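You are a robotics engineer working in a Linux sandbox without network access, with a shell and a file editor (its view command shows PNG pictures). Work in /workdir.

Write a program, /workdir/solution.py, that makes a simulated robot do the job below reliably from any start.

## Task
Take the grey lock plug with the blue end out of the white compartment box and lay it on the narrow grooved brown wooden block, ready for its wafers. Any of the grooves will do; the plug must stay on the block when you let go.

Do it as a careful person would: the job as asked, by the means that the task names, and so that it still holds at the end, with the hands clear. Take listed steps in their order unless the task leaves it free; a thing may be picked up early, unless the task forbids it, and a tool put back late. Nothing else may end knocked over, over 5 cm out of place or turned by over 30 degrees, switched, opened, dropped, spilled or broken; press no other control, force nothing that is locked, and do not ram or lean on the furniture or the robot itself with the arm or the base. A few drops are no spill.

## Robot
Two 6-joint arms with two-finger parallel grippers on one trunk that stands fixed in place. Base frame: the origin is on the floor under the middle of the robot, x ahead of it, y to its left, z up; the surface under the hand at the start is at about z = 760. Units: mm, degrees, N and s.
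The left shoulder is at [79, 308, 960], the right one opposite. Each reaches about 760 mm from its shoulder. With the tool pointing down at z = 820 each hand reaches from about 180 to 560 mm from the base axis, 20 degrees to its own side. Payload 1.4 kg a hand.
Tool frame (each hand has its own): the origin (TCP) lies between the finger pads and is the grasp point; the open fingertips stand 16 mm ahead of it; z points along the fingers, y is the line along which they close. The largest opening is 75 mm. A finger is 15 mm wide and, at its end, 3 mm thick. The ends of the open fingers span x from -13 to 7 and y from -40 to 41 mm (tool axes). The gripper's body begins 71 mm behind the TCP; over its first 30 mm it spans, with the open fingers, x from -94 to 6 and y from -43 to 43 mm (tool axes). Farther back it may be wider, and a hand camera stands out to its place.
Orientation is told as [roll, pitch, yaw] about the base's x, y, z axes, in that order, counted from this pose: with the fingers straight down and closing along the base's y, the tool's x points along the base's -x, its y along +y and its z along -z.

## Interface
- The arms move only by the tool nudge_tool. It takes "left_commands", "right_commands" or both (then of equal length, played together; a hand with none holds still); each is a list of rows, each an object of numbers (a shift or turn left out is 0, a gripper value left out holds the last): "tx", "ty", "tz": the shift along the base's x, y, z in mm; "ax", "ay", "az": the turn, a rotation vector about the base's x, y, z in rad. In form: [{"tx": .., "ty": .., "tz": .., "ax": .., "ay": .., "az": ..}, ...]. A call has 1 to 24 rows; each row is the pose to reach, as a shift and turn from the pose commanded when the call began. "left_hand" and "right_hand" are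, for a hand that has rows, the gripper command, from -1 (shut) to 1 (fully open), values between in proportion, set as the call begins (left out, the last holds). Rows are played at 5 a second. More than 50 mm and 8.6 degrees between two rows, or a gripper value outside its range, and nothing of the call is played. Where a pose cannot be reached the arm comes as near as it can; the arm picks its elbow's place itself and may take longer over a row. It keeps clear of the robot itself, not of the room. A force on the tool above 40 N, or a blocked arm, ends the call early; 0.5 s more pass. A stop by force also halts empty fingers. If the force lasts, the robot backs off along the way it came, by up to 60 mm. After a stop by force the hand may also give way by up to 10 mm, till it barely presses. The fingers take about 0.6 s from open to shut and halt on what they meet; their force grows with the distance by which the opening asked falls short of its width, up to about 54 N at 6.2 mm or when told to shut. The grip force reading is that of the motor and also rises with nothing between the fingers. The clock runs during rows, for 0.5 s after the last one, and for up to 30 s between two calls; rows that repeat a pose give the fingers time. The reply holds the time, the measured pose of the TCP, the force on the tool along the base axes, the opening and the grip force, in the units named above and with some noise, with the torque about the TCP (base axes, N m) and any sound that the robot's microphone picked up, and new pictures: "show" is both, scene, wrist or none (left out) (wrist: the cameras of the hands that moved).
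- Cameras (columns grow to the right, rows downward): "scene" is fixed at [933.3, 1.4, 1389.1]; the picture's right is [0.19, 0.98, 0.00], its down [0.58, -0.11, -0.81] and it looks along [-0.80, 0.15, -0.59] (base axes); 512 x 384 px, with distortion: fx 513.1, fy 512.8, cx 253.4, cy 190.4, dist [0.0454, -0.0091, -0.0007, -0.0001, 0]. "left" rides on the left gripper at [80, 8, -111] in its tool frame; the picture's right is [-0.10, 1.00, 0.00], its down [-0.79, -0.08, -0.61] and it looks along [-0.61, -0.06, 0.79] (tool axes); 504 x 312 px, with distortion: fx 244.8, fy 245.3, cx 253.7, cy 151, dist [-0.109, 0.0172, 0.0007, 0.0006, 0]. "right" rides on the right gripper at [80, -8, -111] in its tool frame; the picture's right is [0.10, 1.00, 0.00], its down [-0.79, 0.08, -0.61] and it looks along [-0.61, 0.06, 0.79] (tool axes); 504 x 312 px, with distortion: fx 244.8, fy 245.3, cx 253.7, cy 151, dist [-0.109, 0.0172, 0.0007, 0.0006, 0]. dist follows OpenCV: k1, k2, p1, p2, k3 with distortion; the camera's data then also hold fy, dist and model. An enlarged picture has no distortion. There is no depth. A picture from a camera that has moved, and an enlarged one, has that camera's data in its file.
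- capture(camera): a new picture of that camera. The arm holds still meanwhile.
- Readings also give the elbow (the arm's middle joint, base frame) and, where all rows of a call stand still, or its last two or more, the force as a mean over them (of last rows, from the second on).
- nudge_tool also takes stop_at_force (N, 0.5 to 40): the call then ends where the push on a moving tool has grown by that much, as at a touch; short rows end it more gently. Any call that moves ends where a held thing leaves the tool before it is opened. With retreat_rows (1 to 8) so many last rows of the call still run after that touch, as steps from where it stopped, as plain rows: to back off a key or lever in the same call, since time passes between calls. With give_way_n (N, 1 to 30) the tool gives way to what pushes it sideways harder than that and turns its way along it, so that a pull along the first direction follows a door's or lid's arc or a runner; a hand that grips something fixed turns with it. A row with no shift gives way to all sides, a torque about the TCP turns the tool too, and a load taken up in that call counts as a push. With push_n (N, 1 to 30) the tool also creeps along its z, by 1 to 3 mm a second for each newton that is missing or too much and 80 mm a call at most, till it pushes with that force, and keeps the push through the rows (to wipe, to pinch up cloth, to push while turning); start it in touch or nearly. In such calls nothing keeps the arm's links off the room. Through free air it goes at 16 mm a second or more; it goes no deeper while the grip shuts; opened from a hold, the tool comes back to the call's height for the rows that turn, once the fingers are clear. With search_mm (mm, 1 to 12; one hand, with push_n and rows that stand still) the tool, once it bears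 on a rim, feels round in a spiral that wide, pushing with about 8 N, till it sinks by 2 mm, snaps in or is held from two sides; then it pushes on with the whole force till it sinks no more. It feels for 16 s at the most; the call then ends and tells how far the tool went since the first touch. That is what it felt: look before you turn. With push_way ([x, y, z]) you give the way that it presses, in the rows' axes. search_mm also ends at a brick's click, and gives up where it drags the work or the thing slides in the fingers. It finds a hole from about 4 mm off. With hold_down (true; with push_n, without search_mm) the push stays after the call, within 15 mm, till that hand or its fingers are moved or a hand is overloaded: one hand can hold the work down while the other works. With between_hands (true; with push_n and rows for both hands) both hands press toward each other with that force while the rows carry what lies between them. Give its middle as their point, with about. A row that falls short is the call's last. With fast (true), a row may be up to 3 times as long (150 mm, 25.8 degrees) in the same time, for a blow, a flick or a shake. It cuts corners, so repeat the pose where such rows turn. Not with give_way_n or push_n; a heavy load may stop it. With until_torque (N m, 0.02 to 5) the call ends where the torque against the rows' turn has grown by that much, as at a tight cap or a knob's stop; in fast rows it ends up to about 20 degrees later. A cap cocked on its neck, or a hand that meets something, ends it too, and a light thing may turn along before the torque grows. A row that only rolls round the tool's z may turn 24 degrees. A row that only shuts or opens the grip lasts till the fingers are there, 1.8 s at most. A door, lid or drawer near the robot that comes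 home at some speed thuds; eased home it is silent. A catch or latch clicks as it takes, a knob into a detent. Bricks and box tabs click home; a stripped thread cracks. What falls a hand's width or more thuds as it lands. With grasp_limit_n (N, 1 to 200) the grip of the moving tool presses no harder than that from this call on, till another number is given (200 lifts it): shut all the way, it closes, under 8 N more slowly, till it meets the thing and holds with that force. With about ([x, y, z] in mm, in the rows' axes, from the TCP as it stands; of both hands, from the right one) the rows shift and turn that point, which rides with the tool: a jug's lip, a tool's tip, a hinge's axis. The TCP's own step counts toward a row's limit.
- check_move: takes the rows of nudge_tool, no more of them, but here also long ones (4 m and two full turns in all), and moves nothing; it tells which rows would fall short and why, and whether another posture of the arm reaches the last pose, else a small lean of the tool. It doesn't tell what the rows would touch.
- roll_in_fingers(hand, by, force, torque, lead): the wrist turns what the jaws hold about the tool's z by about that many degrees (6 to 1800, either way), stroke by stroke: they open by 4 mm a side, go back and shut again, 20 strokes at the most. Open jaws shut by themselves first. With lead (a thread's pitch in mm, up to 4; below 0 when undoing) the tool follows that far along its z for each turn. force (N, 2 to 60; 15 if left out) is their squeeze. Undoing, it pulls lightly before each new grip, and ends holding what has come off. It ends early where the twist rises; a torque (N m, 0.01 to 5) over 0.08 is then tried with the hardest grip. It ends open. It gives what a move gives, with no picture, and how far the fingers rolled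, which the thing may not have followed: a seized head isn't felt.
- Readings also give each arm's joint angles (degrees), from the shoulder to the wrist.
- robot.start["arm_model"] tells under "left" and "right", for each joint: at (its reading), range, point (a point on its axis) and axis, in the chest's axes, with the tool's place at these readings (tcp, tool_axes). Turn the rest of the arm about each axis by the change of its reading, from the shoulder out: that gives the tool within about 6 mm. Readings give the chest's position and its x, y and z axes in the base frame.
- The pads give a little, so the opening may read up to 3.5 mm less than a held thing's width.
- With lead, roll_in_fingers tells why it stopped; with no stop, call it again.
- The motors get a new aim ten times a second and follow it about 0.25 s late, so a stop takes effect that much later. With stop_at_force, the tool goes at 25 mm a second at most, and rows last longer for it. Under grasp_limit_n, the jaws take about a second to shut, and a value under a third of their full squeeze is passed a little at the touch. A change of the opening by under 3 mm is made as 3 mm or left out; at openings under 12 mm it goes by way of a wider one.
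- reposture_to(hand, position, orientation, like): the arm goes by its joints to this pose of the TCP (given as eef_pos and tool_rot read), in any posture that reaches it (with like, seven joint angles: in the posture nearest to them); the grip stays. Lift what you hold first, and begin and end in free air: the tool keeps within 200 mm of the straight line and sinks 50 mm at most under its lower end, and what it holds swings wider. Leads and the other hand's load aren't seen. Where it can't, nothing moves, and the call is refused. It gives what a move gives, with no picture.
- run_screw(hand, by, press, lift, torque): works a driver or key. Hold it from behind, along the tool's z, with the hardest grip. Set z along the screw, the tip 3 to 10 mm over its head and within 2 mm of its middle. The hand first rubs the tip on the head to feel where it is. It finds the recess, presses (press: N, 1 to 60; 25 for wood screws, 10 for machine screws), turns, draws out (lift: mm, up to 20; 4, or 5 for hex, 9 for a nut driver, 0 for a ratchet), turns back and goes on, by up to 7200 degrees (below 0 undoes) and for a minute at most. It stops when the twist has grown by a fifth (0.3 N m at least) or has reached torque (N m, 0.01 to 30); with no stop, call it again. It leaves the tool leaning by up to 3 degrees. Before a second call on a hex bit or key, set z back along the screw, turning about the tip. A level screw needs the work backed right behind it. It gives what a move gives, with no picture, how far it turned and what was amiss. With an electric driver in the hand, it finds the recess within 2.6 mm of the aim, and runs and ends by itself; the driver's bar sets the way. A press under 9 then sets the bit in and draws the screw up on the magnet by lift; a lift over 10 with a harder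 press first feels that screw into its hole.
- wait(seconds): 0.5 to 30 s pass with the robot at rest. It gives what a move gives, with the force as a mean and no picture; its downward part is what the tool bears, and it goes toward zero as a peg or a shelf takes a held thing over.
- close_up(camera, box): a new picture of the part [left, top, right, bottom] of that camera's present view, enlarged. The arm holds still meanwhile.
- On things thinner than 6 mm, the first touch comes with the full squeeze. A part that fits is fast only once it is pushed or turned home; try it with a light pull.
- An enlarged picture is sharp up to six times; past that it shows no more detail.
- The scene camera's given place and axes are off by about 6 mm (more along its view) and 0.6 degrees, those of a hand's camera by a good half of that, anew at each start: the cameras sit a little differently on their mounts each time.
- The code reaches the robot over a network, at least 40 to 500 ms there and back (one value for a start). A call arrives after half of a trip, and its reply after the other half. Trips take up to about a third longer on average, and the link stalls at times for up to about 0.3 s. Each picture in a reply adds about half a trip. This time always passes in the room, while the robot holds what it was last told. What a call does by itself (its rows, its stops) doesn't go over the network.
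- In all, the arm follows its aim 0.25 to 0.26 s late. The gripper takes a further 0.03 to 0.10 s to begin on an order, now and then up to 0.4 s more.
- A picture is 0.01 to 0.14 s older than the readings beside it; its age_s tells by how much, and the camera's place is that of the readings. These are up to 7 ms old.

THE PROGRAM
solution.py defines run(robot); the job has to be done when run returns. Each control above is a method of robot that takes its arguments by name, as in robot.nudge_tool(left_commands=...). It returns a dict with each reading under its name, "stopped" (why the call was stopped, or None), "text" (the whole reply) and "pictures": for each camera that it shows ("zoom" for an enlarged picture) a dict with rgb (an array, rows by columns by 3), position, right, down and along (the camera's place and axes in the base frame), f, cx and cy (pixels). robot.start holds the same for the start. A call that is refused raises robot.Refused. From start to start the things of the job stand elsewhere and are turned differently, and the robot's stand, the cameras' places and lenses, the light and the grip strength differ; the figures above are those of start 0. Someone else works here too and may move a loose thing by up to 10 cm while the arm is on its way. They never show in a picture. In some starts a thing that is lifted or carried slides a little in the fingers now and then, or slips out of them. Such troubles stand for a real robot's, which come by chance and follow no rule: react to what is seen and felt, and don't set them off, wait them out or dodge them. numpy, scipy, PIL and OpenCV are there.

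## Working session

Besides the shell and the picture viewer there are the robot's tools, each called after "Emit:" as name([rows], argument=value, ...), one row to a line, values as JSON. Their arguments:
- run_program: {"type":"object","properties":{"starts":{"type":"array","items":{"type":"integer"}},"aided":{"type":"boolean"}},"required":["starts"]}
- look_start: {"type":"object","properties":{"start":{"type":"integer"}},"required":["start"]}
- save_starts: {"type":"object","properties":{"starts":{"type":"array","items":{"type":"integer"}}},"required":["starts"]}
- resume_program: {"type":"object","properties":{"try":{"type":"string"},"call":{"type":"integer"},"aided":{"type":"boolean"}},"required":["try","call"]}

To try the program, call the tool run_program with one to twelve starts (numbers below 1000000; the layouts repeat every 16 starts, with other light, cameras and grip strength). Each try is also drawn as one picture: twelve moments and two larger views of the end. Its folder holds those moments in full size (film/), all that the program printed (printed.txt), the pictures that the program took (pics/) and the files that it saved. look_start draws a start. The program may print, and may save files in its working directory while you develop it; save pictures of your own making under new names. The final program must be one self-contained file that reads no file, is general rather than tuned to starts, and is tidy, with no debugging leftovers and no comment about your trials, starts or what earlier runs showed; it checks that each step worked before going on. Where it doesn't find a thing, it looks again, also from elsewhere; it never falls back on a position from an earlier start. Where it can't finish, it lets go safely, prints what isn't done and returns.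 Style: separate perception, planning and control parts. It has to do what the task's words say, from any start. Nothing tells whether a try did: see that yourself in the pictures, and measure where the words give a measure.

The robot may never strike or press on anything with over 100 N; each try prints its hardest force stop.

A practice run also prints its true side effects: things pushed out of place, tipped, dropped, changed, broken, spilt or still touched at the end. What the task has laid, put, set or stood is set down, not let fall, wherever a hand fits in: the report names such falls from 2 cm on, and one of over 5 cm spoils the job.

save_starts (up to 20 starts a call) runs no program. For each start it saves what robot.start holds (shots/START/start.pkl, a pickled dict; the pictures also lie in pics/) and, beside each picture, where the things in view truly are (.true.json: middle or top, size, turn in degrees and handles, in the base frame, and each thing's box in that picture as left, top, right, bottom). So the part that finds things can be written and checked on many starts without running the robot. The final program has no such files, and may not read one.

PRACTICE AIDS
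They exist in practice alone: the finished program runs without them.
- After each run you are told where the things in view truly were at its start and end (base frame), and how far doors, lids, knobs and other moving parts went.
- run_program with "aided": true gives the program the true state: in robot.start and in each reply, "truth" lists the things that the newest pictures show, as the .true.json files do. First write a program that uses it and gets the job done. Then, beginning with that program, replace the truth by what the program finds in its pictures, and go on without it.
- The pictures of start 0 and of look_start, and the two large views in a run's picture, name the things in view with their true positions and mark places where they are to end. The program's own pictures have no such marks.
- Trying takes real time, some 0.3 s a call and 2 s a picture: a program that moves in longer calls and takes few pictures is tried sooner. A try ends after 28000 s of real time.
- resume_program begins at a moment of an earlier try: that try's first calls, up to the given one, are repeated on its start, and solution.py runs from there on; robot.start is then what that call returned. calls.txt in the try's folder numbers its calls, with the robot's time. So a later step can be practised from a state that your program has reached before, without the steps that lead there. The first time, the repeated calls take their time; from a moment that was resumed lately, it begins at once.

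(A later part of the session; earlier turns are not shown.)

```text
start 18: the program ran to its end; ended at 31 s after 35 calls; force stops 0; side effects: none; picture: runs/006_start18/film.png
truly, at the start (base frame, mm): lock plug middle [415.0, 12.0, 770.0], turned -135.0 degrees; grooved block middle [356.0, -123.0, 769.0], turned 52.0 degrees; key ring middle [348.0, -239.0, 781.0], turned to 17.8 degrees (shut -150.0, open 150.0); second key middle [372.0, -241.0, 779.0], turned to 1.8 degrees (shut -150.0, open 150.0); key pair middle [314.0, -228.0, 785.0], turned 156.0 degrees; key ring middle [341.0, -282.0, 788.0], turned to -6.8 degrees (shut -150.0, open 150.0); second key middle [317.0, -283.0, 794.0], turned to 47.5 degrees (shut -150.0, open 150.0); second key middle [327.0, -265.0, 784.0], turned to 19.4 degrees (shut -150.0, open 150.0); second key middle [390.0, -254.0, 775.0], turned to 39.9 degrees (shut -150.0, open 150.0); key pair middle [362.0, -311.0, 794.0], turned -53.0 degrees; second key middle [357.0, -222.0, 769.0], turned to 24.1 degrees (shut -150.0, open 150.0); key pair middle [349.0, -257.0, 777.0], turned 67.0 degrees; key ring middle [383.0, -275.0, 776.0], turned to -6.4 degrees (shut -150.0, open 150.0); key pair middle [329.0, -286.0, 789.0], turned 24.0 degrees; second key middle [349.0, -214.0, 763.0], turned to 32.5 degrees (shut -150.0, open 150.0); key pair middle [390.0, -269.0, 768.0], turned -38.0 degrees
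truly, at the end (base frame, mm): lock plug middle [415.0, 12.0, 770.0], turned -135.0 degrees; grooved block middle [441.0, -130.0, 769.0], turned 51.0 degrees; second key middle [317.0, -283.0, 794.0], turned to 47.5 degrees (shut -150.0, open 150.0); key ring middle [300.0, -297.0, 793.0], turned to -21.3 degrees (shut -150.0, open 150.0); key pair middle [329.0, -286.0, 789.0], turned 24.0 degrees; second key middle [327.0, -265.0, 784.0], turned to 19.4 degrees (shut -150.0, open 150.0); key pair middle [314.0, -228.0, 785.0], turned 156.0 degrees; key pair middle [269.0, -315.0, 790.0], turned -142.0 degrees; key ring middle [341.0, -282.0, 788.0], turned to -6.8 degrees (shut -150.0, open 150.0); key ring middle [296.0, -302.0, 786.0], turned to 6.0 degrees (shut -150.0, open 150.0); key pair middle [362.0, -311.0, 794.0], turned -53.0 degrees; second key middle [299.0, -259.0, 775.0], turned to -29.4 degrees (shut -150.0, open 150.0); key ring middle [348.0, -239.0, 781.0], turned to 17.8 degrees (shut -150.0, open 150.0); second key middle [330.0, -311.0, 787.0], turned to 37.5 degrees (shut -150.0, open 150.0); second key middle [275.0, -305.0, 783.0], turned to -48.9 degrees (shut -150.0, open 150.0); key pair middle [349.0, -257.0, 777.0], turned 67.0 degrees
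truly, parts that move: key ring turns from -150 (shut) to 150 (open) degrees: 17.8 at the start, 17.8 to 17.8 on the way, 17.8 at the end; second key turns from -150 (shut) to 150 (open) degrees: 1.8 at the start, 1.8 to 1.8 on the way, 1.8 at the end; key ring turns from -150 (shut) to 150 (open) degrees: -6.8 at the start, -6.8 to -6.8 on the way, -6.8 at the end; second key turns from -150 (shut) to 150 (open) degrees: 47.5 at the start, 47.5 to 47.5 on the way, 47.5 at the end; second key turns from -150 (shut) to 150 (open) degrees: 19.4 at the start, 19.4 to 19.4 on the way, 19.4 at the end; second key turns from -150 (shut) to 150 (open) degrees: 39.9 at the start, 39.9 to 39.9 on the way, 39.9 at the end; second key turns from -150 (shut) to 150 (open) degrees: 24.1 at the start, 24.1 to 24.1 on the way, 24.1 at the end; key ring turns from -150 (shut) to 150 (open) degrees: -6.4 at the start, -6.4 to -6.4 on the way, -6.4 at the end
2.0 err [-0.3  0.4  0.3] [-0.1  0.2  0.1] [3.5, 2.4, 1.4] None [-18.0, -2.8, 0.0, 111.9, 71.2, 90.4, -18.0] []
lock plug [415.0, 12.0, 770.0] -135.0
grooved block [356.0, -123.0, 769.0] 52.0
5.5 err [ 0.2 -1.6  3.4] [-0.2 -0.2 -0.7] [-2.7, -2.5, 0.2] None [41.3, 46.9, 0.0, 59.7, 61.4, 89.7, -3.0] []
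8.2 err [2.8 2.9 5.6] [ 0.8 -0.6  0.3] [-0.4, -1.3, 2.0] None [41.4, 48.5, 0.0, 65.7, 53.0, 89.0, -3.8] []
9.1 err [-2.  -1.8 -3.2] [-0.3  0.6  0.2] [-6.7, -4.9, 0.5] None [41.3, 48.9, 0.0, 66.9, 52.9, 89.0, -3.8] []
10.1 err [-0.8 -0.9 -2.6] [-0.1  0.4  0.2] [-4.9, -3.5, -0.1] None [41.3, 49.0, 0.0, 66.6, 52.8, 89.0, -3.8] []
11.0 err [ 1.1  1.2 -1.7] [ 0.2 -0.1 -0.1] [0.3, 0.3, 0.3] None [41.4, 49.0, 0.0, 66.4, 52.4, 89.2, -3.4] []
11.9 err [ 0.4  0.5 -2.1] [-0.1 -0.2 -0. ] [3.6, 2.5, -0.1] None [41.4, 49.0, 0.0, 66.5, 52.5, 89.4, -3.4] []
14.3 err [-3.  -2.1 -7.8] [-0.9  0.9  0. ] [-4.3, -4.6, -3.9] None [41.4, 47.8, 0.0, 58.4, 63.1, 89.4, -3.5] []
16.6 err [-0.6  1.8  5. ] [ 0.3 -0.4 -0.4] [3.3, 1.9, -0.9] None [31.6, 17.2, 0.0, 105.7, 45.2, 85.8, -19.6] []
18.7 err [3.2 1.2 6.7] [ 0.6 -1.   0.4] [-0.9, 0.6, 3.5] None [31.3, 21.6, 0.0, 111.7, 34.2, 85.7, -20.7] []
19.7 err [-1.6 -1.1 -1. ] [ 0.  -0.   0.3] [-4.1, -2.3, 2.1] None [31.4, 22.4, 0.0, 112.6, 33.8, 85.7, -20.5] []
20.7 err [-0.5 -0.9 -2.2] [-0.2  0.5 -0. ] [-3.6, -1.1, 0.0] None [31.3, 23.1, 0.0, 111.8, 34.3, 85.7, -20.3] []
21.6 err [ 0.5  0.2 -1.4] [-0.2  0.3 -0.1] [-0.4, -1.2, -0.1] None [31.4, 23.1, 0.0, 111.6, 34.3, 85.8, -20.1] []
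22.6 err [ 0.4  0.4 -1.2] [-0.1  0.2  0. ] [0.9, 1.0, -1.0] None [31.4, 23.1, 0.0, 111.6, 34.3, 85.8, -20.1] []
24.3 err [3.4 2.3 6.6] [ 0.5 -0.8 -0.1] [1.0, 0.0, 1.5] None [31.4, 24.0, 0.0, 113.0, 30.7, 85.8, -20.1] []
25.2 err [-1.7  0.2 -0.3] [0. 0. 0.] [0.3, 0.0, 1.6] None [31.5, 24.6, 0.0, 114.0, 30.2, 85.8, -20.1] []
26.2 err [-1.4 -0.8 -0.9] [-0.   0.1 -0.1] [-2.4, -0.9, 1.1] None [31.4, 24.7, 0.0, 114.0, 30.2, 85.8, -20.2] []
27.1 err [-0.9 -0.9 -1.7] [-0.   0.3 -0.2] [1.0, 1.4, -0.3] None [31.3, 24.9, 0.0, 113.8, 30.3, 85.7, -20.2] []
30.2 err [-0.3  0.5 -3.5] [-0.   1.1  0.8] [-1.3, 1.1, -3.1] None [10.1, 5.0, 0.0, 107.2, 68.8, 89.8, 9.3] []
lock plug [415.0, 12.0, 770.0] -135.0
grooved block [441.0, -130.0, 769.0] 51.0

start 19: the program ran to its end; ended at 40 s after 35 calls; force stops 0; side effects: none; picture: runs/006_start19/film.png
truly, at the start (base frame, mm): lock plug middle [415.0, 12.0, 770.0], turned -135.0 degrees; grooved block middle [326.0, -76.0, 769.0], turned 26.0 degrees; high-window wafer middle [322.0, 61.0, 761.0], turned 22.0 degrees; high-window wafer middle [346.0, 60.0, 762.0], turned 0.0 degrees; high-window wafer middle [320.0, 52.0, 761.0], turned -142.0 degrees; high-window wafer middle [350.0, 53.0, 763.0], turned 16.0 degrees; high-window wafer middle [320.0, 39.0, 763.0], turned -85.0 degrees; high-window wafer middle [312.0, 42.0, 761.0], turned -141.0 degrees; high-window wafer middle [331.0, 47.0, 761.0], turned 180.0 degrees; high-window wafer middle [345.0, 46.0, 763.0], turned 0.0 degrees; high-window wafer middle [331.0, 39.0, 763.0], turned 20.0 degrees; key pair middle [278.0, -183.0, 779.0], turned 83.0 degrees; high-window wafer middle [317.0, 33.0, 763.0], turned -29.0 degrees; high-window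 wafer middle [329.0, 34.0, 763.0], turned -9.0 degrees; high-window wafer middle [345.0, 37.0, 764.0], turned 103.0 degrees; high-window wafer middle [336.0, 29.0, 765.0], turned 43.0 degrees
truly, at the end (base frame, mm): lock plug middle [415.0, 12.0, 770.0], turned -135.0 degrees; grooved block middle [326.0, -76.0, 769.0], turned 26.0 degrees; second key middle [317.0, -283.0, 794.0], turned to 47.5 degrees (shut -150.0, open 150.0); key ring middle [300.0, -297.0, 793.0], turned to -21.3 degrees (shut -150.0, open 150.0); key pair middle [329.0, -286.0, 789.0], turned 24.0 degrees; key pair middle [314.0, -228.0, 785.0], turned 156.0 degrees; second key middle [327.0, -265.0, 784.0], turned to 19.4 degrees (shut -150.0, open 150.0); key ring middle [341.0, -282.0, 788.0], turned to -6.8 degrees (shut -150.0, open 150.0); key pair middle [269.0, -315.0, 790.0], turned -142.0 degrees; key ring middle [296.0, -302.0, 786.0], turned to 6.0 degrees (shut -150.0, open 150.0); second key middle [299.0, -259.0, 775.0], turned to -29.4 degrees (shut -150.0, open 150.0); key ring middle [348.0, -239.0, 781.0], turned to 17.8 degrees (shut -150.0, open 150.0); key pair middle [362.0, -311.0, 794.0], turned -53.0 degrees; key pair middle [349.0, -257.0, 777.0], turned 67.0 degrees; second key middle [275.0, -305.0, 783.0], turned to -48.9 degrees (shut -150.0, open 150.0); second key middle [330.0, -311.0, 787.0], turned to 37.5 degrees (shut -150.0, open 150.0)
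truly, parts that move: second key turns from -150 (shut) to 150 (open) degrees: 51.1 at the start, 51.1 to 51.1 on the way, 51.1 at the end; key ring turns from -150 (shut) to 150 (open) degrees: -28.9 at the start, -28.9 to -28.9 on the way, -28.9 at the end; key ring turns from -150 (shut) to 150 (open) degrees: -40.8 at the start, -40.8 to -40.8 on the way, -40.8 at the end; key ring turns from -150 (shut) to 150 (open) degrees: 17.8 at the start, 17.8 to 17.8 on the way, 17.8 at the end; key ring turns from -150 (shut) to 150 (open) degrees: -39.6 at the start, -39.6 to -39.6 on the way, -39.6 at the end; second key turns from -150 (shut) to 150 (open) degrees: 47.5 at the start, 47.5 to 47.5 on the way, 47.5 at the end; second key turns from -150 (shut) to 150 (open) degrees: 19.4 at the start, 19.4 to 19.4 on the way, 19.4 at the end; second key turns from -150 (shut) to 150 (open) degrees: 9 at the start, 9 to 9 on the way, 9 at the end
4.1 err [-1.8 -2.8 -1.8] [0.3 0.2 0.2] [-3.3, -2.9, -1.3] None [-17.3, -2.8, 0.0, 112.5, 71.3, 90.6, -17.5] []
lock plug [415.0, 12.0, 770.0] -135.0
grooved block [326.0, -76.0, 769.0] 26.0
8.1 err [-0.7 -0.7  5.1] [ 0.  -0.3 -0.6] [-4.5, -4.6, -1.5] None [41.4, 46.5, 0.0, 60.1, 61.2, 89.5, -2.9] []
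11.9 err [2.9 2.9 2.4] [ 0.5 -0.5  0.3] [-1.4, -2.2, 1.3] None [41.4, 49.0, 0.0, 65.5, 52.9, 89.1, -3.8] []
13.2 err [-2.1 -0.4 -5.1] [-0.1  0.4  0.4] [-3.5, -2.7, 0.2] None [41.4, 49.0, 0.0, 67.1, 52.4, 89.0, -3.9] []
14.3 err [-1.8 -2.3 -4.3] [-0.4  0.6  0.1] [-3.2, -3.2, -1.0] None [41.3, 49.0, 0.0, 67.0, 52.7, 89.1, -3.8] []
15.5 err [-0.6 -0.2 -0.7] [-0.2  0.2 -0. ] [4.9, 3.2, -0.3] None [41.4, 48.9, 0.0, 66.3, 53.1, 89.2, -3.5] []
16.5 err [-0.7  0.2 -0.6] [-0.1  0.2  0. ] [-1.8, -1.5, -2.0] None [41.4, 48.9, 0.0, 66.2, 53.1, 89.2, -3.6] []
19.9 err [ 1.3 -0.5 -6.5] [-0.1  0.1 -0.1] [1.9, 0.7, -2.1] None [41.2, 47.7, 0.0, 58.4, 62.2, 89.3, -3.6] []
22.4 err [0.7 2.1 7.8] [ 0.1 -0.2  0.5] [2.1, 2.9, 0.3] None [40.0, 18.1, 0.0, 103.8, 46.1, 92.9, 13.2] []
25.3 err [2.8 1.4 6.6] [ 0.8 -1.3 -0.3] [-1.1, 0.4, 1.8] None [39.7, 21.9, 0.0, 111.4, 33.6, 93.0, 13.6] []
26.4 err [-0.8 -1.6 -1.9] [-0.3  0.2 -0.1] [-1.7, -1.1, 0.7] None [39.7, 23.4, 0.0, 111.4, 33.9, 92.9, 13.5] []
27.6 err [-1.1 -1.4 -1.4] [-0.4  0.3 -0.1] [-0.1, 0.0, 0.4] None [39.7, 23.3, 0.0, 111.4, 34.1, 92.9, 13.5] []
28.7 err [-1.2 -1.  -1.2] [-0.4  0.3 -0. ] [-1.6, -1.7, -1.8] None [39.8, 23.3, 0.0, 111.2, 34.3, 92.9, 13.5] []
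29.8 err [ 0.2  1.2 -0.3] [ 0.  -0.1  0.1] [1.0, 0.6, -0.6] None [39.9, 23.3, 0.0, 111.1, 33.9, 92.9, 13.6] []
32.2 err [2.2 1.7 4.5] [ 0.7 -0.7 -0.1] [1.1, 0.3, 1.1] None [39.7, 24.5, 0.0, 112.8, 30.0, 92.8, 13.6] []
33.4 err [-0.8 -1.3 -2. ] [-0.2  0.4 -0.2] [-2.6, -2.2, 1.6] None [39.7, 25.6, 0.0, 112.9, 30.3, 92.8, 13.6] []
34.6 err [-0.5 -0.5 -1.6] [-0.1  0.2  0.1] [-1.0, -0.6, 0.4] None [39.8, 25.5, 0.0, 112.9, 30.1, 92.8, 13.4] []
35.7 err [-0.5 -0.5 -1.5] [-0.1  0.2  0.1] [-0.5, 1.5, 0.0] None [39.8, 25.5, 0.0, 112.9, 30.1, 92.8, 13.4] []
39.6 err [ 0.1  3.6 -1.8] [-0.4  0.4  0.1] [-1.2, 0.9, -1.4] None [10.8, 4.7, 0.0, 107.0, 68.8, 90.3, 10.7] []
lock plug [415.0, 12.0, 770.0] -135.0
grooved block [326.0, -76.0, 769.0] 26.0

start 20: the program ran to its end; ended at 27 s after 35 calls; force stops 0; side effects: none; picture: runs/006_start20/film.png
truly, at the start (base frame, mm): lock plug middle [415.0, 12.0, 770.0], turned -135.0 degrees; grooved block middle [275.0, -52.0, 769.0], turned 29.0 degrees; high-window wafer middle [322.0, 61.0, 761.0], turned 22.0 degrees; high-window wafer middle [346.0, 60.0, 762.0], turned 0.0 degrees; high-window wafer middle [320.0, 52.0, 761.0], turned -142.0 degrees; high-window wafer middle [350.0, 53.0, 763.0], turned 16.0 degrees; high-window wafer middle [345.0, 46.0, 763.0], turned 0.0 degrees; high-window wafer middle [320.0, 39.0, 763.0], turned -85.0 degrees; high-window wafer middle [331.0, 47.0, 761.0], turned 180.0 degrees; high-window wafer middle [331.0, 39.0, 763.0], turned 20.0 degrees; high-window wafer middle [312.0, 42.0, 761.0], turned -141.0 degrees; high-window wafer middle [345.0, 37.0, 764.0], turned 103.0 degrees; high-window wafer middle [329.0, 34.0, 763.0], turned -9.0 degrees; high-window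 wafer middle [317.0, 33.0, 763.0], turned -29.0 degrees; high-window wafer middle [336.0, 29.0, 765.0], turned 43.0 degrees; high-window wafer middle [352.0, 27.0, 763.0], turned -136.0 degrees
truly, at the end (base frame, mm): lock plug middle [415.0, 12.0, 770.0], turned -135.0 degrees; grooved block middle [327.0, -77.0, 769.0], turned 29.0 degrees; second key middle [317.0, -283.0, 794.0], turned to 47.5 degrees (shut -150.0, open 150.0); key ring middle [300.0, -297.0, 793.0], turned to -21.3 degrees (shut -150.0, open 150.0); key pair middle [329.0, -286.0, 789.0], turned 24.0 degrees; second key middle [327.0, -265.0, 784.0], turned to 19.4 degrees (shut -150.0, open 150.0); key pair middle [269.0, -315.0, 790.0], turned -142.0 degrees; key pair middle [314.0, -228.0, 785.0], turned 156.0 degrees; key ring middle [341.0, -282.0, 788.0], turned to -6.8 degrees (shut -150.0, open 150.0); key ring middle [296.0, -302.0, 786.0], turned to 6.0 degrees (shut -150.0, open 150.0); second key middle [299.0, -259.0, 775.0], turned to -29.4 degrees (shut -150.0, open 150.0); key pair middle [362.0, -311.0, 794.0], turned -53.0 degrees; key ring middle [348.0, -239.0, 781.0], turned to 17.8 degrees (shut -150.0, open 150.0); second key middle [275.0, -305.0, 783.0], turned to -48.9 degrees (shut -150.0, open 150.0); second key middle [330.0, -311.0, 787.0], turned to 37.5 degrees (shut -150.0, open 150.0); key pair middle [349.0, -257.0, 777.0], turned 67.0 degrees
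truly, parts that move: second key turns from -150 (shut) to 150 (open) degrees: 51.1 at the start, 51.1 to 51.1 on the way, 51.1 at the end; key ring turns from -150 (shut) to 150 (open) degrees: -28.9 at the start, -28.9 to -28.9 on the way, -28.9 at the end; key ring turns from -150 (shut) to 150 (open) degrees: -39.6 at the start, -39.6 to -39.6 on the way, -39.6 at the end; key ring turns from -150 (shut) to 150 (open) degrees: -40.8 at the start, -40.8 to -40.8 on the way, -40.8 at the end; key ring turns from -150 (shut) to 150 (open) degrees: 17.8 at the start, 17.8 to 17.8 on the way, 17.8 at the end; second key turns from -150 (shut) to 150 (open) degrees: 24.1 at the start, 24.1 to 24.1 on the way, 24.1 at the end; second key turns from -150 (shut) to 150 (open) degrees: 32.5 at the start, 32.5 to 32.5 on the way, 32.5 at the end; second key turns from -150 (shut) to 150 (open) degrees: 47.5 at the start, 47.5 to 47.5 on the way, 47.5 at the end
3.3 err [0.  0.9 0.5] [0.5 0.3 0.2] [1.7, -0.3, -0.3] None [-17.9, -3.3, 0.0, 112.2, 70.8, 90.7, -18.0] []
lock plug [415.0, 12.0, 770.0] -135.0
grooved block [275.0, -52.0, 769.0] 29.0
6.2 err [-0.2 -3.4  2.9] [-0.1 -0.1 -0.6] [-4.8, -4.9, -0.3] None [41.1, 46.4, 0.0, 60.8, 60.8, 89.5, -3.2] []
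8.3 err [3.  2.7 4.5] [ 0.2 -0.5  0.2] [0.8, -0.2, 2.1] None [41.4, 49.0, 0.0, 64.9, 53.6, 89.3, -3.7] []
9.1 err [-0.9  0.2 -4.6] [-0.2  0.1  0.2] [-1.6, -1.8, -0.3] None [41.5, 49.1, 0.0, 66.9, 52.3, 89.3, -3.7] []
9.9 err [-1.1 -0.1 -4.3] [-0.   0.4  0.2] [0.3, 0.4, -0.1] None [41.3, 49.1, 0.0, 66.9, 52.4, 88.9, -3.7] []
10.7 err [-2.5 -1.5 -2.8] [-0.4  0.8  0.2] [-2.7, -3.5, -1.9] None [41.3, 49.1, 0.0, 66.5, 53.3, 88.9, -3.7] []
11.5 err [ 0.   0.7 -1.8] [-0.  -0.   0.2] [3.3, 3.8, -0.9] None [41.4, 49.0, 0.0, 66.4, 52.7, 89.2, -3.7] []
13.2 err [-0.3  0.  -2.8] [-0.1  0.2 -0.1] [-4.7, -5.4, -3.0] None [41.4, 47.4, 0.0, 58.0, 62.8, 89.2, -3.4] []
15.6 err [2.7 1.4 6.8] [ 0.2 -0.2  0.2] [3.5, 2.4, -0.2] None [48.4, 14.4, 0.0, 109.0, 45.0, 93.9, 18.8] []
17.1 err [0.8 1.4 6.3] [ 0.9 -0.9 -0.1] [0.9, -0.3, 1.3] None [48.7, 18.1, 0.0, 116.9, 32.5, 94.1, 19.3] []
17.9 err [-1.4 -1.3 -1.6] [-0.3 -0.1 -0.1] [1.2, -0.1, 2.2] None [48.7, 19.5, 0.0, 116.9, 32.5, 94.2, 19.3] []
18.7 err [-1.4 -1.2 -1.8] [-0.4  0.  -0.1] [-1.8, -3.2, -0.7] None [48.7, 19.6, 0.0, 116.8, 32.5, 94.2, 19.3] []
19.5 err [ 0.8 -0.6 -1.4] [-0.2 -0.1 -0.2] [-1.2, -0.2, -0.6] None [48.5, 19.8, 0.0, 116.4, 32.6, 94.2, 19.3] []
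20.3 err [-0.2  0.  -0.8] [-0.3  0.1 -0. ] [-3.4, -3.4, -0.2] None [48.7, 19.8, 0.0, 116.3, 32.9, 94.2, 19.3] []
21.5 err [2.8 3.2 5.2] [ 0.6 -0.5 -0.1] [1.6, 2.6, 1.3] None [48.6, 21.3, 0.0, 117.4, 29.2, 94.0, 19.3] []
22.3 err [-0.2  0.  -0.3] [0.1 0.  0.1] [0.6, -0.1, 1.0] None [48.5, 21.8, 0.0, 118.2, 28.6, 93.8, 19.0] []
23.1 err [-0.4 -0.2 -0.7] [0.  0.1 0.1] [0.0, 0.3, 0.9] None [48.6, 21.9, 0.0, 118.2, 28.6, 93.9, 19.1] []
23.9 err [-1.1 -0.1 -1.1] [-0.1  0.2  0.2] [0.4, -0.4, 0.4] None [48.7, 21.9, 0.0, 118.2, 28.7, 93.9, 19.1] []
26.8 err [-2.  -0.8 -5.4] [-0.5  1.1 -0.1] [3.3, 0.7, -2.2] None [10.1, 4.8, 0.0, 107.9, 68.5, 90.3, 10.2] []
lock plug [415.0, 12.0, 770.0] -135.0
grooved block [327.0, -77.0, 769.0] 29.0

start 21: the program ran to its end; ended at 34 s after 35 calls; force stops 0; side effects: none; picture: runs/006_start21/film.png
truly, at the start (base frame, mm): lock plug middle [415.0, 12.0, 770.0], turned -135.0 degrees; grooved block middle [267.0, -54.0, 769.0], turned 47.0 degrees; key pair middle [314.0, -228.0, 785.0], turned 156.0 degrees; key ring middle [348.0, -239.0, 781.0], turned to 17.8 degrees (shut -150.0, open 150.0); second key middle [372.0, -241.0, 779.0], turned to 1.8 degrees (shut -150.0, open 150.0); second key middle [317.0, -283.0, 794.0], turned to 47.5 degrees (shut -150.0, open 150.0); second key middle [327.0, -265.0, 784.0], turned to 19.4 degrees (shut -150.0, open 150.0); key ring middle [341.0, -282.0, 788.0], turned to -6.8 degrees (shut -150.0, open 150.0); second key middle [357.0, -222.0, 769.0], turned to 24.1 degrees (shut -150.0, open 150.0); key pair middle [349.0, -257.0, 777.0], turned 67.0 degrees; key pair middle [278.0, -183.0, 779.0], turned 83.0 degrees; key ring middle [342.0, -192.0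, 764.0], turned to -39.6 degrees (shut -150.0, open 150.0); key pair middle [329.0, -286.0, 789.0], turned 24.0 degrees; key pair middle [362.0, -311.0, 794.0], turned -53.0 degrees; second key middle [349.0, -214.0, 763.0], turned to 32.5 degrees (shut -150.0, open 150.0); key pair middle [326.0, -161.0, 764.0], turned 131.0 degrees
truly, at the end (base frame, mm): lock plug middle [415.0, 12.0, 770.0], turned -135.0 degrees; grooved block middle [322.0, -47.0, 769.0], turned 45.0 degrees; second key middle [317.0, -283.0, 794.0], turned to 47.5 degrees (shut -150.0, open 150.0); key ring middle [300.0, -297.0, 793.0], turned to -21.3 degrees (shut -150.0, open 150.0); key pair middle [329.0, -286.0, 789.0], turned 24.0 degrees; second key middle [327.0, -265.0, 784.0], turned to 19.4 degrees (shut -150.0, open 150.0); key pair middle [314.0, -228.0, 785.0], turned 156.0 degrees; key pair middle [269.0, -315.0, 790.0], turned -142.0 degrees; key ring middle [341.0, -282.0, 788.0], turned to -6.8 degrees (shut -150.0, open 150.0); key ring middle [296.0, -302.0, 786.0], turned to 6.0 degrees (shut -150.0, open 150.0); key pair middle [362.0, -311.0, 794.0], turned -53.0 degrees; second key middle [299.0, -259.0, 775.0], turned to -29.4 degrees (shut -150.0, open 150.0); key ring middle [348.0, -239.0, 781.0], turned to 17.8 degrees (shut -150.0, open 150.0); second key middle [275.0, -305.0, 783.0], turned to -48.9 degrees (shut -150.0, open 150.0); second key middle [330.0, -311.0, 787.0], turned to 37.5 degrees (shut -150.0, open 150.0); key pair middle [349.0, -257.0, 777.0], turned 67.0 degrees
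truly, parts that move: key ring turns from -150 (shut) to 150 (open) degrees: 17.8 at the start, 17.8 to 17.8 on the way, 17.8 at the end; second key turns from -150 (shut) to 150 (open) degrees: 1.8 at the start, 1.8 to 1.8 on the way, 1.8 at the end; second key turns from -150 (shut) to 150 (open) degrees: 47.5 at the start, 47.5 to 47.5 on the way, 47.5 at the end; second key turns from -150 (shut) to 150 (open) degrees: 19.4 at the start, 19.4 to 19.4 on the way, 19.4 at the end; key ring turns from -150 (shut) to 150 (open) degrees: -6.8 at the start, -6.8 to -6.8 on the way, -6.8 at the end; second key turns from -150 (shut) to 150 (open) degrees: 24.1 at the start, 24.1 to 24.1 on the way, 24.1 at the end; key ring turns from -150 (shut) to 150 (open) degrees: -39.6 at the start, -39.6 to -39.6 on the way, -39.6 at the end; second key turns from -150 (shut) to 150 (open) degrees: 32.5 at the start, 32.5 to 32.5 on the way, 32.5 at the end
3.6 err [0.2 0.3 0.7] [0.5 0.4 0.2] [1.9, -0.2, 1.0] None [-17.7, -3.1, 0.0, 112.1, 70.9, 90.9, -17.4] []
lock plug [415.0, 12.0, 770.0] -135.0
grooved block [267.0, -54.0, 769.0] 47.0
7.2 err [ 0.7 -0.7  3.6] [ 0.2 -0.4 -0.7] [1.2, 0.2, 0.2] None [41.3, 46.6, 0.0, 60.2, 60.8, 89.5, -2.9] []
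10.1 err [1.7 1.  4.3] [ 0.4 -0.5  0.4] [0.3, 0.1, 2.0] None [41.3, 48.3, 0.0, 66.3, 52.9, 89.2, -3.9] []
11.1 err [ 0.5 -0.1 -0.6] [-0.  -0.   0.2] [-0.9, -1.4, 1.6] None [41.3, 48.8, 0.0, 66.4, 52.8, 89.2, -3.8] []
12.1 err [ 0.4 -0.2 -0.6] [-0.  -0.   0.2] [-0.8, 0.7, 1.3] None [41.3, 48.8, 0.0, 66.4, 52.8, 89.2, -3.8] []
13.1 err [-1.5 -0.8 -2.5] [-0.2  0.4 -0.2] [-5.1, -5.8, 1.0] None [41.4, 48.9, 0.0, 66.8, 52.7, 89.2, -3.4] []
14.1 err [-0.1  0.4 -1.5] [-0.1  0.2 -0.1] [-2.9, -1.7, 0.6] None [41.4, 49.1, 0.0, 66.1, 53.1, 89.2, -3.5] []
16.6 err [ -2.4  -1.8 -13.3] [-1.1  1.3 -0.1] [-0.3, -0.7, -1.7] None [41.4, 48.7, 0.0, 58.0, 63.0, 89.2, -3.5] []
19.1 err [1.6 1.9 7.9] [ 0.6 -0.7  0.5] [2.6, 2.2, 0.4] None [50.0, 12.2, 0.0, 111.5, 43.4, 90.7, 2.4] []
21.2 err [0.6 1.9 6.8] [ 0.8 -0.8 -0.2] [-2.2, -1.2, 2.1] None [50.0, 16.9, 0.0, 118.3, 31.7, 90.7, 3.2] []
22.2 err [-1.   0.3  0.1] [ 0.1 -0.1 -0.2] [-0.2, -0.6, 1.0] None [50.0, 18.1, 0.0, 118.6, 31.3, 90.7, 3.2] []
23.2 err [-0.7 -0.6 -1.2] [-0.1  0.1  0.1] [-3.1, -1.4, 0.6] None [49.8, 18.3, 0.0, 118.5, 31.3, 90.5, 2.7] []
24.1 err [-1.4 -0.3 -1.6] [-0.3  0.1  0.2] [-2.2, -2.3, -1.1] None [50.0, 18.4, 0.0, 118.5, 31.4, 90.7, 2.7] []
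25.2 err [ 0.  -1.1 -1.1] [-0.3  0.1  0.1] [-2.6, -1.8, -0.1] None [49.8, 18.4, 0.0, 118.3, 31.6, 90.6, 2.7] []
26.9 err [2.6 3.3 4.6] [ 0.6 -0.3 -0.1] [0.7, 2.0, 1.1] None [49.8, 20.2, 0.0, 119.2, 28.0, 90.4, 2.8] []
27.9 err [-0.7 -0.9 -1.1] [-0.   0.1  0. ] [1.3, 2.8, -0.1] None [49.9, 20.6, 0.0, 120.3, 27.3, 90.5, 2.8] []
28.9 err [-0.8 -1.5 -1.4] [-0.1  0.2  0. ] [-3.5, -2.6, 1.3] None [49.8, 20.6, 0.0, 120.3, 27.3, 90.5, 2.7] []
29.9 err [-0.2 -0.5 -1.2] [-0.2  0.3  0. ] [-2.3, -3.1, 0.3] None [49.8, 20.8, 0.0, 120.0, 27.5, 90.5, 2.7] []
33.4 err [-0.5  0.4 -4.3] [-0.5  0.5  0.4] [0.8, 0.7, -2.6] None [10.3, 4.5, 0.0, 107.8, 68.3, 90.4, 10.0] []
lock plug [415.0, 12.0, 770.0] -135.0
grooved block [322.0, -47.0, 769.0] 45.0

start 22: the program ran to its end; ended at 35 s after 35 calls; force stops 0; side effects: none; picture: runs/006_start22/film.png
truly, at the start (base frame, mm): lock plug middle [450.0, -23.0, 770.0], turned -135.0 degrees; grooved block middle [326.0, -87.0, 769.0], turned -95.0 degrees; key middle [269.0, -133.0, 763.0], turned 65.0 degrees; key pair middle [313.0, -218.0, 779.0], turned 83.0 degrees; key ring middle [302.0, -226.0, 769.0], turned to -28.9 degrees (shut -150.0, open 150.0); key pair middle [267.0, -227.0, 769.0], turned -168.0 degrees; second key middle [323.0, -223.0, 769.0], turned to 51.1 degrees (shut -150.0, open 150.0); high-window wafer middle [358.0, 25.0, 761.0], turned 22.0 degrees; key middle [333.0, -228.0, 763.0], turned -38.0 degrees; key ring middle [301.0, -250.0, 774.0], turned to -40.8 degrees (shut -150.0, open 150.0); high-window wafer middle [356.0, 16.0, 761.0], turned -142.0 degrees; high-window wafer middle [347.0, 7.0, 761.0], turned -141.0 degrees; high-window wafer middle [381.0, 25.0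, 762.0], turned 0.0 degrees; high-window wafer middle [356.0, 4.0, 763.0], turned -85.0 degrees; high-window wafer middle [366.0, 11.0, 761.0], turned 180.0 degrees; key pair middle [362.0, -197.0, 764.0], turned 131.0 degrees
truly, at the end (base frame, mm): lock plug middle [450.0, -23.0, 770.0], turned -135.0 degrees; grooved block middle [326.0, -87.0, 769.0], turned -95.0 degrees; key pair middle [313.0, -218.0, 779.0], turned 83.0 degrees; key ring middle [301.0, -250.0, 774.0], turned to -40.8 degrees (shut -150.0, open 150.0); key pair middle [349.0, -263.0, 785.0], turned 157.0 degrees; second key middle [285.0, -267.0, 771.0], turned to 9.0 degrees (shut -150.0, open 150.0); second key middle [352.0, -319.0, 794.0], turned to 47.5 degrees (shut -150.0, open 150.0); key ring middle [302.0, -226.0, 769.0], turned to -28.9 degrees (shut -150.0, open 150.0); key pair middle [267.0, -227.0, 769.0], turned -168.0 degrees; key ring middle [336.0, -332.0, 793.0], turned to -21.3 degrees (shut -150.0, open 150.0); second key middle [323.0, -223.0, 769.0], turned to 51.1 degrees (shut -150.0, open 150.0); second key middle [300.0, -289.0, 771.0], turned to 0.5 degrees (shut -150.0, open 150.0); second key middle [334.0, -295.0, 775.0], turned to -29.4 degrees (shut -150.0, open 150.0); second key middle [362.0, -300.0, 784.0], turned to 19.4 degrees (shut -150.0, open 150.0); key middle [318.0, -286.0, 767.0], turned -108.0 degrees; key middle [273.0, -236.0, 763.0], turned 166.0 degrees
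truly, parts that move: key ring turns from -150 (shut) to 150 (open) degrees: -28.9 at the start, -28.9 to -28.9 on the way, -28.9 at the end; second key turns from -150 (shut) to 150 (open) degrees: 51.1 at the start, 51.1 to 51.1 on the way, 51.1 at the end; key ring turns from -150 (shut) to 150 (open) degrees: -40.8 at the start, -40.8 to -40.8 on the way, -40.8 at the end; second key turns from -150 (shut) to 150 (open) degrees: 51.1 at the start, 51.1 to 51.1 on the way, 51.1 at the end; second key turns from -150 (shut) to 150 (open) degrees: 9 at the start, 9 to 9 on the way, 9 at the end; key ring turns from -150 (shut) to 150 (open) degrees: -39.6 at the start, -39.6 to -39.6 on the way, -39.6 at the end; second key turns from -150 (shut) to 150 (open) degrees: 47.5 at the start, 47.5 to 47.5 on the way, 47.5 at the end; key ring turns from -150 (shut) to 150 (open) degrees: -21.3 at the start, -21.3 to -21.3 on the way, -21.3 at the end
3.9 err [-1.   0.5  1. ] [0.5 0.4 0.1] [1.6, -1.6, -0.4] None [-18.1, -3.0, 0.0, 111.9, 71.4, 90.4, -18.1] []
lock plug [450.0, -23.0, 770.0] -135.0
grooved block [326.0, -87.0, 769.0] -95.0
7.2 err [-0.8 -2.2  2. ] [-0.3  0.1 -0.4] [-7.8, -4.4, -0.8] None [35.5, 48.8, 0.0, 56.7, 62.9, 88.3, -8.9] []
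10.2 err [2.4 1.9 5.2] [ 0.7 -1.  -0.3] [0.7, -0.4, 1.2] None [35.6, 49.6, 0.0, 63.7, 53.7, 88.1, -8.9] []
11.2 err [-1.9 -0.6 -4.5] [-0.4  0.7  0.4] [-6.2, -3.6, -0.5] None [35.6, 51.0, 0.0, 63.4, 54.6, 87.9, -9.6] []
12.1 err [-0.1 -0.4 -4. ] [-0.2  0.4  0.3] [4.2, 2.6, -0.5] None [35.5, 50.9, 0.0, 63.5, 54.2, 87.9, -9.6] []
13.1 err [-1.   0.1 -4.1] [-0.1  0.4  0. ] [3.9, 2.4, -0.4] None [35.6, 50.9, 0.0, 63.5, 54.1, 87.9, -9.2] []
14.2 err [-0.6 -0.8 -1.7] [-0.1  0.4 -0.1] [7.3, 5.5, -1.1] None [35.5, 50.7, 0.0, 63.2, 54.7, 87.9, -9.3] []
16.7 err [-0.4 -0.2 -2.4] [-0.1 -0.1  0.1] [-4.0, -2.6, -2.5] None [35.6, 48.8, 0.0, 55.4, 63.9, 88.1, -9.3] []
19.1 err [3.4 1.1 6.9] [ 0.3 -0.2 -0.8] [3.2, 2.1, 0.3] None [39.4, 17.3, 0.0, 105.1, 48.7, 81.5, -44.1] []
21.3 err [1.6 1.1 6.5] [ 0.7 -0.7  0.2] [0.4, -0.8, 3.2] None [39.6, 20.9, 0.0, 112.6, 37.0, 81.3, -45.0] []
22.2 err [-0.3  0.1 -0.2] [ 0.2 -0.   0.4] [-0.2, -1.3, 1.4] None [39.7, 22.0, 0.0, 112.8, 36.6, 81.4, -45.0] []
23.2 err [-1.3 -0.2 -0.9] [0.  0.1 0.3] [-1.4, -2.3, 0.9] None [39.8, 22.1, 0.0, 112.8, 36.7, 81.4, -44.9] []
24.2 err [-1.7 -0.9 -2.3] [-0.3  0.5 -0.1] [-3.0, -3.1, 0.2] None [39.7, 22.4, 0.0, 112.7, 36.9, 81.4, -44.6] []
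25.1 err [-0.3 -0.1 -0.4] [-0.4  0.2  0. ] [1.2, 0.2, -0.5] None [39.8, 22.4, 0.0, 112.3, 37.2, 81.7, -44.6] []
26.9 err [2.6 1.5 2.5] [ 0.7 -0.5 -0.2] [0.2, 0.8, 2.3] None [39.6, 23.8, 0.0, 114.2, 32.6, 81.4, -44.6] []
27.9 err [1.  1.2 1.2] [ 0.3 -0.4 -0.1] [-0.4, -0.5, 1.4] None [39.8, 24.0, 0.0, 114.3, 32.6, 81.6, -44.5] []
28.9 err [-0.4 -0.9 -1.5] [-0.2  0.1 -0.2] [-1.4, -1.1, -0.5] None [39.6, 24.4, 0.0, 114.4, 32.9, 81.6, -44.6] []
29.8 err [-2.5 -1.2 -1.5] [-0.5  0.5  0.2] [-2.8, -2.2, 0.4] None [39.8, 24.5, 0.0, 114.3, 33.4, 81.6, -44.7] []
34.1 err [-2.3  1.6 -4.7] [0.4 0.6 0.7] [-3.7, -0.1, -2.8] None [10.2, 4.2, 0.0, 108.3, 68.0, 89.5, 9.5] []
lock plug [450.0, -23.0, 770.0] -135.0
grooved block [326.0, -87.0, 769.0] -95.0

start 23: the program ran to its end; ended at 31 s after 35 calls; force stops 0; side effects: none; picture: runs/006_start23/film.png
truly, at the start (base frame, mm): lock plug middle [415.0, 12.0, 770.0], turned -135.0 degrees; grooved block middle [313.0, -42.0, 769.0], turned -125.0 degrees; key pair middle [278.0, -183.0, 779.0], turned 83.0 degrees; second key middle [288.0, -188.0, 769.0], turned to 51.1 degrees (shut -150.0, open 150.0); key pair middle [326.0, -161.0, 764.0], turned 131.0 degrees; high-window wafer middle [322.0, 61.0, 761.0], turned 22.0 degrees; key ring middle [267.0, -190.0, 769.0], turned to -28.9 degrees (shut -150.0, open 150.0); key middle [297.0, -192.0, 763.0], turned -38.0 degrees; high-window wafer middle [346.0, 60.0, 762.0], turned 0.0 degrees; high-window wafer middle [320.0, 52.0, 761.0], turned -142.0 degrees; key pair middle [314.0, -228.0, 785.0], turned 156.0 degrees; high-window wafer middle [350.0, 53.0, 763.0], turned 16.0 degrees; key ring middle [342.0, -192.0, 764.0], turned to -39.6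 degrees (shut -150.0, open 150.0); key middle [234.0, -98.0, 763.0], turned 65.0 degrees; high-window wafer middle [331.0, 47.0, 761.0], turned 180.0 degrees; high-window wafer middle [345.0, 46.0, 763.0], turned 0.0 degrees
truly, at the end (base frame, mm): lock plug middle [415.0, 12.0, 770.0], turned -135.0 degrees; grooved block middle [313.0, -42.0, 769.0], turned -125.0 degrees; second key middle [317.0, -283.0, 794.0], turned to 47.5 degrees (shut -150.0, open 150.0); key ring middle [300.0, -297.0, 793.0], turned to -21.3 degrees (shut -150.0, open 150.0); key pair middle [329.0, -286.0, 789.0], turned 24.0 degrees; key pair middle [314.0, -228.0, 785.0], turned 156.0 degrees; second key middle [327.0, -265.0, 784.0], turned to 19.4 degrees (shut -150.0, open 150.0); key ring middle [341.0, -282.0, 788.0], turned to -6.8 degrees (shut -150.0, open 150.0); key pair middle [269.0, -315.0, 790.0], turned -142.0 degrees; key ring middle [296.0, -302.0, 786.0], turned to 6.0 degrees (shut -150.0, open 150.0); second key middle [299.0, -259.0, 775.0], turned to -29.4 degrees (shut -150.0, open 150.0); key ring middle [348.0, -239.0, 781.0], turned to 17.8 degrees (shut -150.0, open 150.0); key pair middle [362.0, -311.0, 794.0], turned -53.0 degrees; key pair middle [349.0, -257.0, 777.0], turned 67.0 degrees; second key middle [275.0, -305.0, 783.0], turned to -48.9 degrees (shut -150.0, open 150.0); second key middle [330.0, -311.0, 787.0], turned to 37.5 degrees (shut -150.0, open 150.0)
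truly, parts that move: second key turns from -150 (shut) to 150 (open) degrees: 51.1 at the start, 51.1 to 51.1 on the way, 51.1 at the end; key ring turns from -150 (shut) to 150 (open) degrees: -28.9 at the start, -28.9 to -28.9 on the way, -28.9 at the end; key ring turns from -150 (shut) to 150 (open) degrees: -39.6 at the start, -39.6 to -39.6 on the way, -39.6 at the end; second key turns from -150 (shut) to 150 (open) degrees: 51.1 at the start, 51.1 to 51.1 on the way, 51.1 at the end; key ring turns from -150 (shut) to 150 (open) degrees: -40.8 at the start, -40.8 to -40.8 on the way, -40.8 at the end; key ring turns from -150 (shut) to 150 (open) degrees: 17.8 at the start, 17.8 to 17.8 on the way, 17.8 at the end; second key turns from -150 (shut) to 150 (open) degrees: 32.5 at the start, 32.5 to 32.5 on the way, 32.5 at the end; second key turns from -150 (shut) to 150 (open) degrees: 24.1 at the start, 24.1 to 24.1 on the way, 24.1 at the end
3.4 err [-1.   0.   0.2] [0.3 0.4 0.1] [-1.6, 0.2, -0.4] None [-17.8, -3.4, 0.0, 112.4, 70.9, 90.6, -17.8] []
lock plug [415.0, 12.0, 770.0] -135.0
grooved block [313.0, -42.0, 769.0] -125.0
6.4 err [-1.8 -3.8  4.1] [-0.1 -0.1 -0.7] [-4.3, -4.6, -0.5] None [41.3, 46.1, 0.0, 61.1, 60.9, 89.6, -3.0] []
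9.0 err [4.2 4.7 0.4] [ 0.5 -0.5  0.3] [1.4, 0.7, 0.4] None [41.4, 49.6, 0.0, 64.8, 52.9, 89.2, -3.8] []
10.1 err [-2.2 -0.6 -7.6] [-0.6  0.6  0.3] [-4.6, -5.1, -0.8] None [41.5, 49.6, 0.0, 66.6, 52.7, 89.3, -3.7] []
11.2 err [-2.2 -1.7 -7.1] [-0.5  0.9  0.2] [-2.9, -2.7, -2.0] None [41.3, 49.5, 0.0, 66.6, 52.9, 89.0, -3.7] []
12.1 err [0.  0.9 2.6] [ 0.1 -0.1 -0. ] [6.8, 5.7, -0.8] None [41.4, 48.6, 0.0, 66.1, 53.2, 89.2, -3.5] []
13.0 err [0.5 0.4 1.5] [ 0.3 -0.1  0. ] [6.4, 5.0, -0.8] None [41.4, 48.4, 0.0, 66.6, 52.6, 89.2, -3.5] []
15.0 err [-0.7 -0.9 -2.3] [0.1 0.1 0. ] [0.6, -0.5, -3.0] None [41.3, 46.9, 0.0, 58.7, 62.4, 89.2, -3.6] []
17.1 err [2.5 1.7 6.5] [ 0.3 -0.7 -0.3] [2.6, 3.0, -0.8] None [45.8, 20.9, 0.0, 100.4, 46.1, 88.4, -8.8] []
19.1 err [1.  0.  6.9] [ 0.4 -0.6 -0.1] [-1.7, -2.0, 2.5] None [45.8, 24.6, 0.0, 107.4, 35.5, 88.3, -9.0] []
20.0 err [ 0.3  0.2 -0.3] [ 0.  -0.1  0.1] [0.7, 0.9, 1.3] None [45.8, 25.7, 0.0, 107.4, 34.9, 88.1, -9.2] []
20.9 err [-0.9 -1.5 -2.9] [-0.4  0.4  0.1] [-2.0, -2.7, 0.6] None [45.7, 26.2, 0.0, 107.4, 35.2, 88.1, -9.1] []
21.8 err [-0.7 -0.5 -2.8] [-0.3  0.2  0.1] [-1.6, -2.0, -1.1] None [45.8, 26.2, 0.0, 107.4, 35.0, 88.1, -9.1] []
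22.9 err [-0.3 -0.4 -2.2] [-0.2  0.2  0.1] [5.1, 5.1, -1.3] None [45.8, 26.1, 0.0, 107.4, 34.9, 88.1, -9.1] []
24.4 err [3.5 3.8 8.8] [ 0.9 -1.   0. ] [0.6, 0.1, 3.0] None [45.8, 26.7, 0.0, 108.4, 31.8, 88.1, -9.1] []
25.3 err [-2.5 -1.  -1.5] [ 0.   0.4 -0. ] [-1.1, -0.7, 1.2] None [45.8, 27.6, 0.0, 109.6, 31.2, 87.8, -9.0] []
26.2 err [-1.1 -0.6 -1.8] [ 0.2  0.1 -0.1] [-3.8, -2.3, 1.7] None [45.7, 27.7, 0.0, 109.6, 30.8, 87.9, -8.9] []
27.1 err [-1.7 -1.3 -1.5] [-0.2  0.5 -0.1] [-2.8, -2.7, -0.9] None [45.7, 27.9, 0.0, 109.2, 31.5, 87.9, -9.0] []
30.4 err [ 0.4  2.6 -5.7] [0.1 0.9 0.8] [-0.9, 0.5, -2.4] None [10.5, 5.2, 0.0, 107.5, 68.2, 89.8, 9.6] []
lock plug [415.0, 12.0, 770.0] -135.0
grooved block [313.0, -42.0, 769.0] -125.0
```

```bash
cd /workdir; cat > kin.py <<'EOF'
import numpy as np
from scipy.spatial.transform import Rotation as Rot
DOWN=np.diag([-1,1,-1.])
class Kin:
    def __init__(s,start,side):
        m=start['arm_model'][side]; A=np.array(start['chest axes'],float).T; c=np.array(start['chest position'],float)
        s.idx=[i for i,a in enumerate(m['axis']) if np.linalg.norm(a)>.5]
        s.q0=np.array(m['at'])[s.idx]; s.rng=np.array(m['range'])[s.idx]
        s.pt=np.array(m['point'])[s.idx]@A.T+c; s.ax=np.array(m['axis'])[s.idx]@A.T; s.ax/=np.linalg.norm(s.ax,axis=1)[:,None]
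        s.p0=A@m['tcp']+c; s.R0=Rot.from_matrix(A@np.array(m['tool_axes']).T).as_matrix()
    def fk(s,q):
        R=np.eye(3); t=np.zeros(3); pts=[];axs=[]
        for p,a,d in zip(s.pt,s.ax,np.radians(q-s.q0)):
            pts.append(R@p+t); axs.append(R@a)
            Q=Rot.from_rotvec(a*d).as_matrix(); t=t+R@(p-Q@p); R=R@Q
        return R@s.p0+t,R@s.R0,np.array(pts),np.array(axs)
EOF
cat > /tmp/v.py <<'EOF'
import sys; sys.path.insert(0,'/workdir')
from kin import *
import pickle
log=pickle.load(open('runs/003_start0/log.pkl','rb')); st=pickle.load(open('shots/0/start.pkl','rb'))
k=Kin(st,'right')
print(log[4][1].keys())
log=pickle.load(open('runs/005_start0/log.pkl','rb'))
log=pickle.load(open('runs/006_start16/log.pkl','rb'))
for n,r in log:
    if 'state' in r:
        r=r['state']; q=np.array(r['right_joint angles'])[k.idx]; p,R,_,_=k.fk(q)
        Rm=Rot.from_euler('xyz',r['right_tool_rot'],degrees=True).as_matrix()@DOWN
        print(n,(p-r['right_eef_pos']).round(1),np.degrees(Rot.from_matrix(R@Rm.T).as_rotvec()).round(2))
EOF
python3 /tmp/v.py
cat > solution.py <<'EOF'
import numpy as np, pickle
from scipy.spatial.transform import Rotation as Rot
EOF
cat kin.py >> solution.py
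cat >> solution.py <<'EOF'
def att(yaw,lean): return (Rot.from_euler('z',yaw,degrees=True)*Rot.from_euler('y',-lean,degrees=True)).as_matrix()@DOWN
def run(robot):
    k=Kin(robot.start,'right'); log=[]
    S={'p':np.array(robot.start['right_eef_pos']),'R':Rot.from_euler('xyz',robot.start['right_tool_rot'],degrees=True).as_matrix()@DOWN}
    def send(poses,tag,**kw):
        rows=[dict(zip(('tx','ty','tz','ax','ay','az'),map(float,np.r_[p-S['p'],Rot.from_matrix(R@S['R'].T).as_rotvec()]))) for p,R in poses]
        r=robot.nudge_tool(right_commands=rows,**kw); S['p'],S['R']=poses[-1]
        log.append((tag,S['p'],S['R'],{a:b for a,b in r.items() if a.startswith('right') or a in('clock','stopped')})); return r
    def go(p,R,n,tag='go'):
        rv=Rot.from_matrix(R@S['R'].T).as_rotvec()
        return send([(S['p']+(p-S['p'])*t,Rot.from_rotvec(rv*t).as_matrix()@S['R']) for t in np.arange(1,n+1)/n],tag)
    r=go(np.array([330,-110,850.]),att(30,12),12)
    q=np.array(r['right_joint angles'])[k.idx]
    _,_,pts,axs=k.fk(q)
    p0,R0=S['p'].copy(),S['R'].copy()
    for j in range(5):
        v=np.cross(axs[j],p0-pts[j]); arm=np.linalg.norm(v); step=(0.5 if j in(0,3,4) else 1.0)/arm
        for a in list(range(1,13))+list(range(11,-13,-1))+list(range(-11,1)):
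            Q=Rot.from_rotvec(axs[j]*a*step).as_matrix()
            send([(pts[j]+Q@(p0-pts[j]),Q@R0)],(j,a*step*arm,v/arm))
    pickle.dump((robot.start['arm_model'],log),open('log.pkl','wb'))
EOF
```

```text
dict_keys(['stopped', 'text', 'taken', 'truth', 'pictures'])
sp [-0.2  0.5  0. ] [-0.04  0.    0.  ]
sb [-0.2  0.5  0. ] [-0.04  0.    0.  ]
p880 [-0.1  0.7  0. ] [ 0.02 -0.02 -0.02]
f75 [-0.1  0.7  0. ] [ 0.02 -0.02 -0.02]
p840 [0.2 0.2 0.3] [-0.01 -0.05 -0.02]
f30 [0.2 0.2 0.3] [-0.01 -0.05 -0.02]
b880 [0.3 0.2 0.3] [ 0.05 -0.02 -0.05]
b830 [ 0.2  0.3 -0.1] [ 0.03 -0.08 -0.03]
b812 [-0.1  0.4  0.1] [ 0.06  0.07 -0.01]
```

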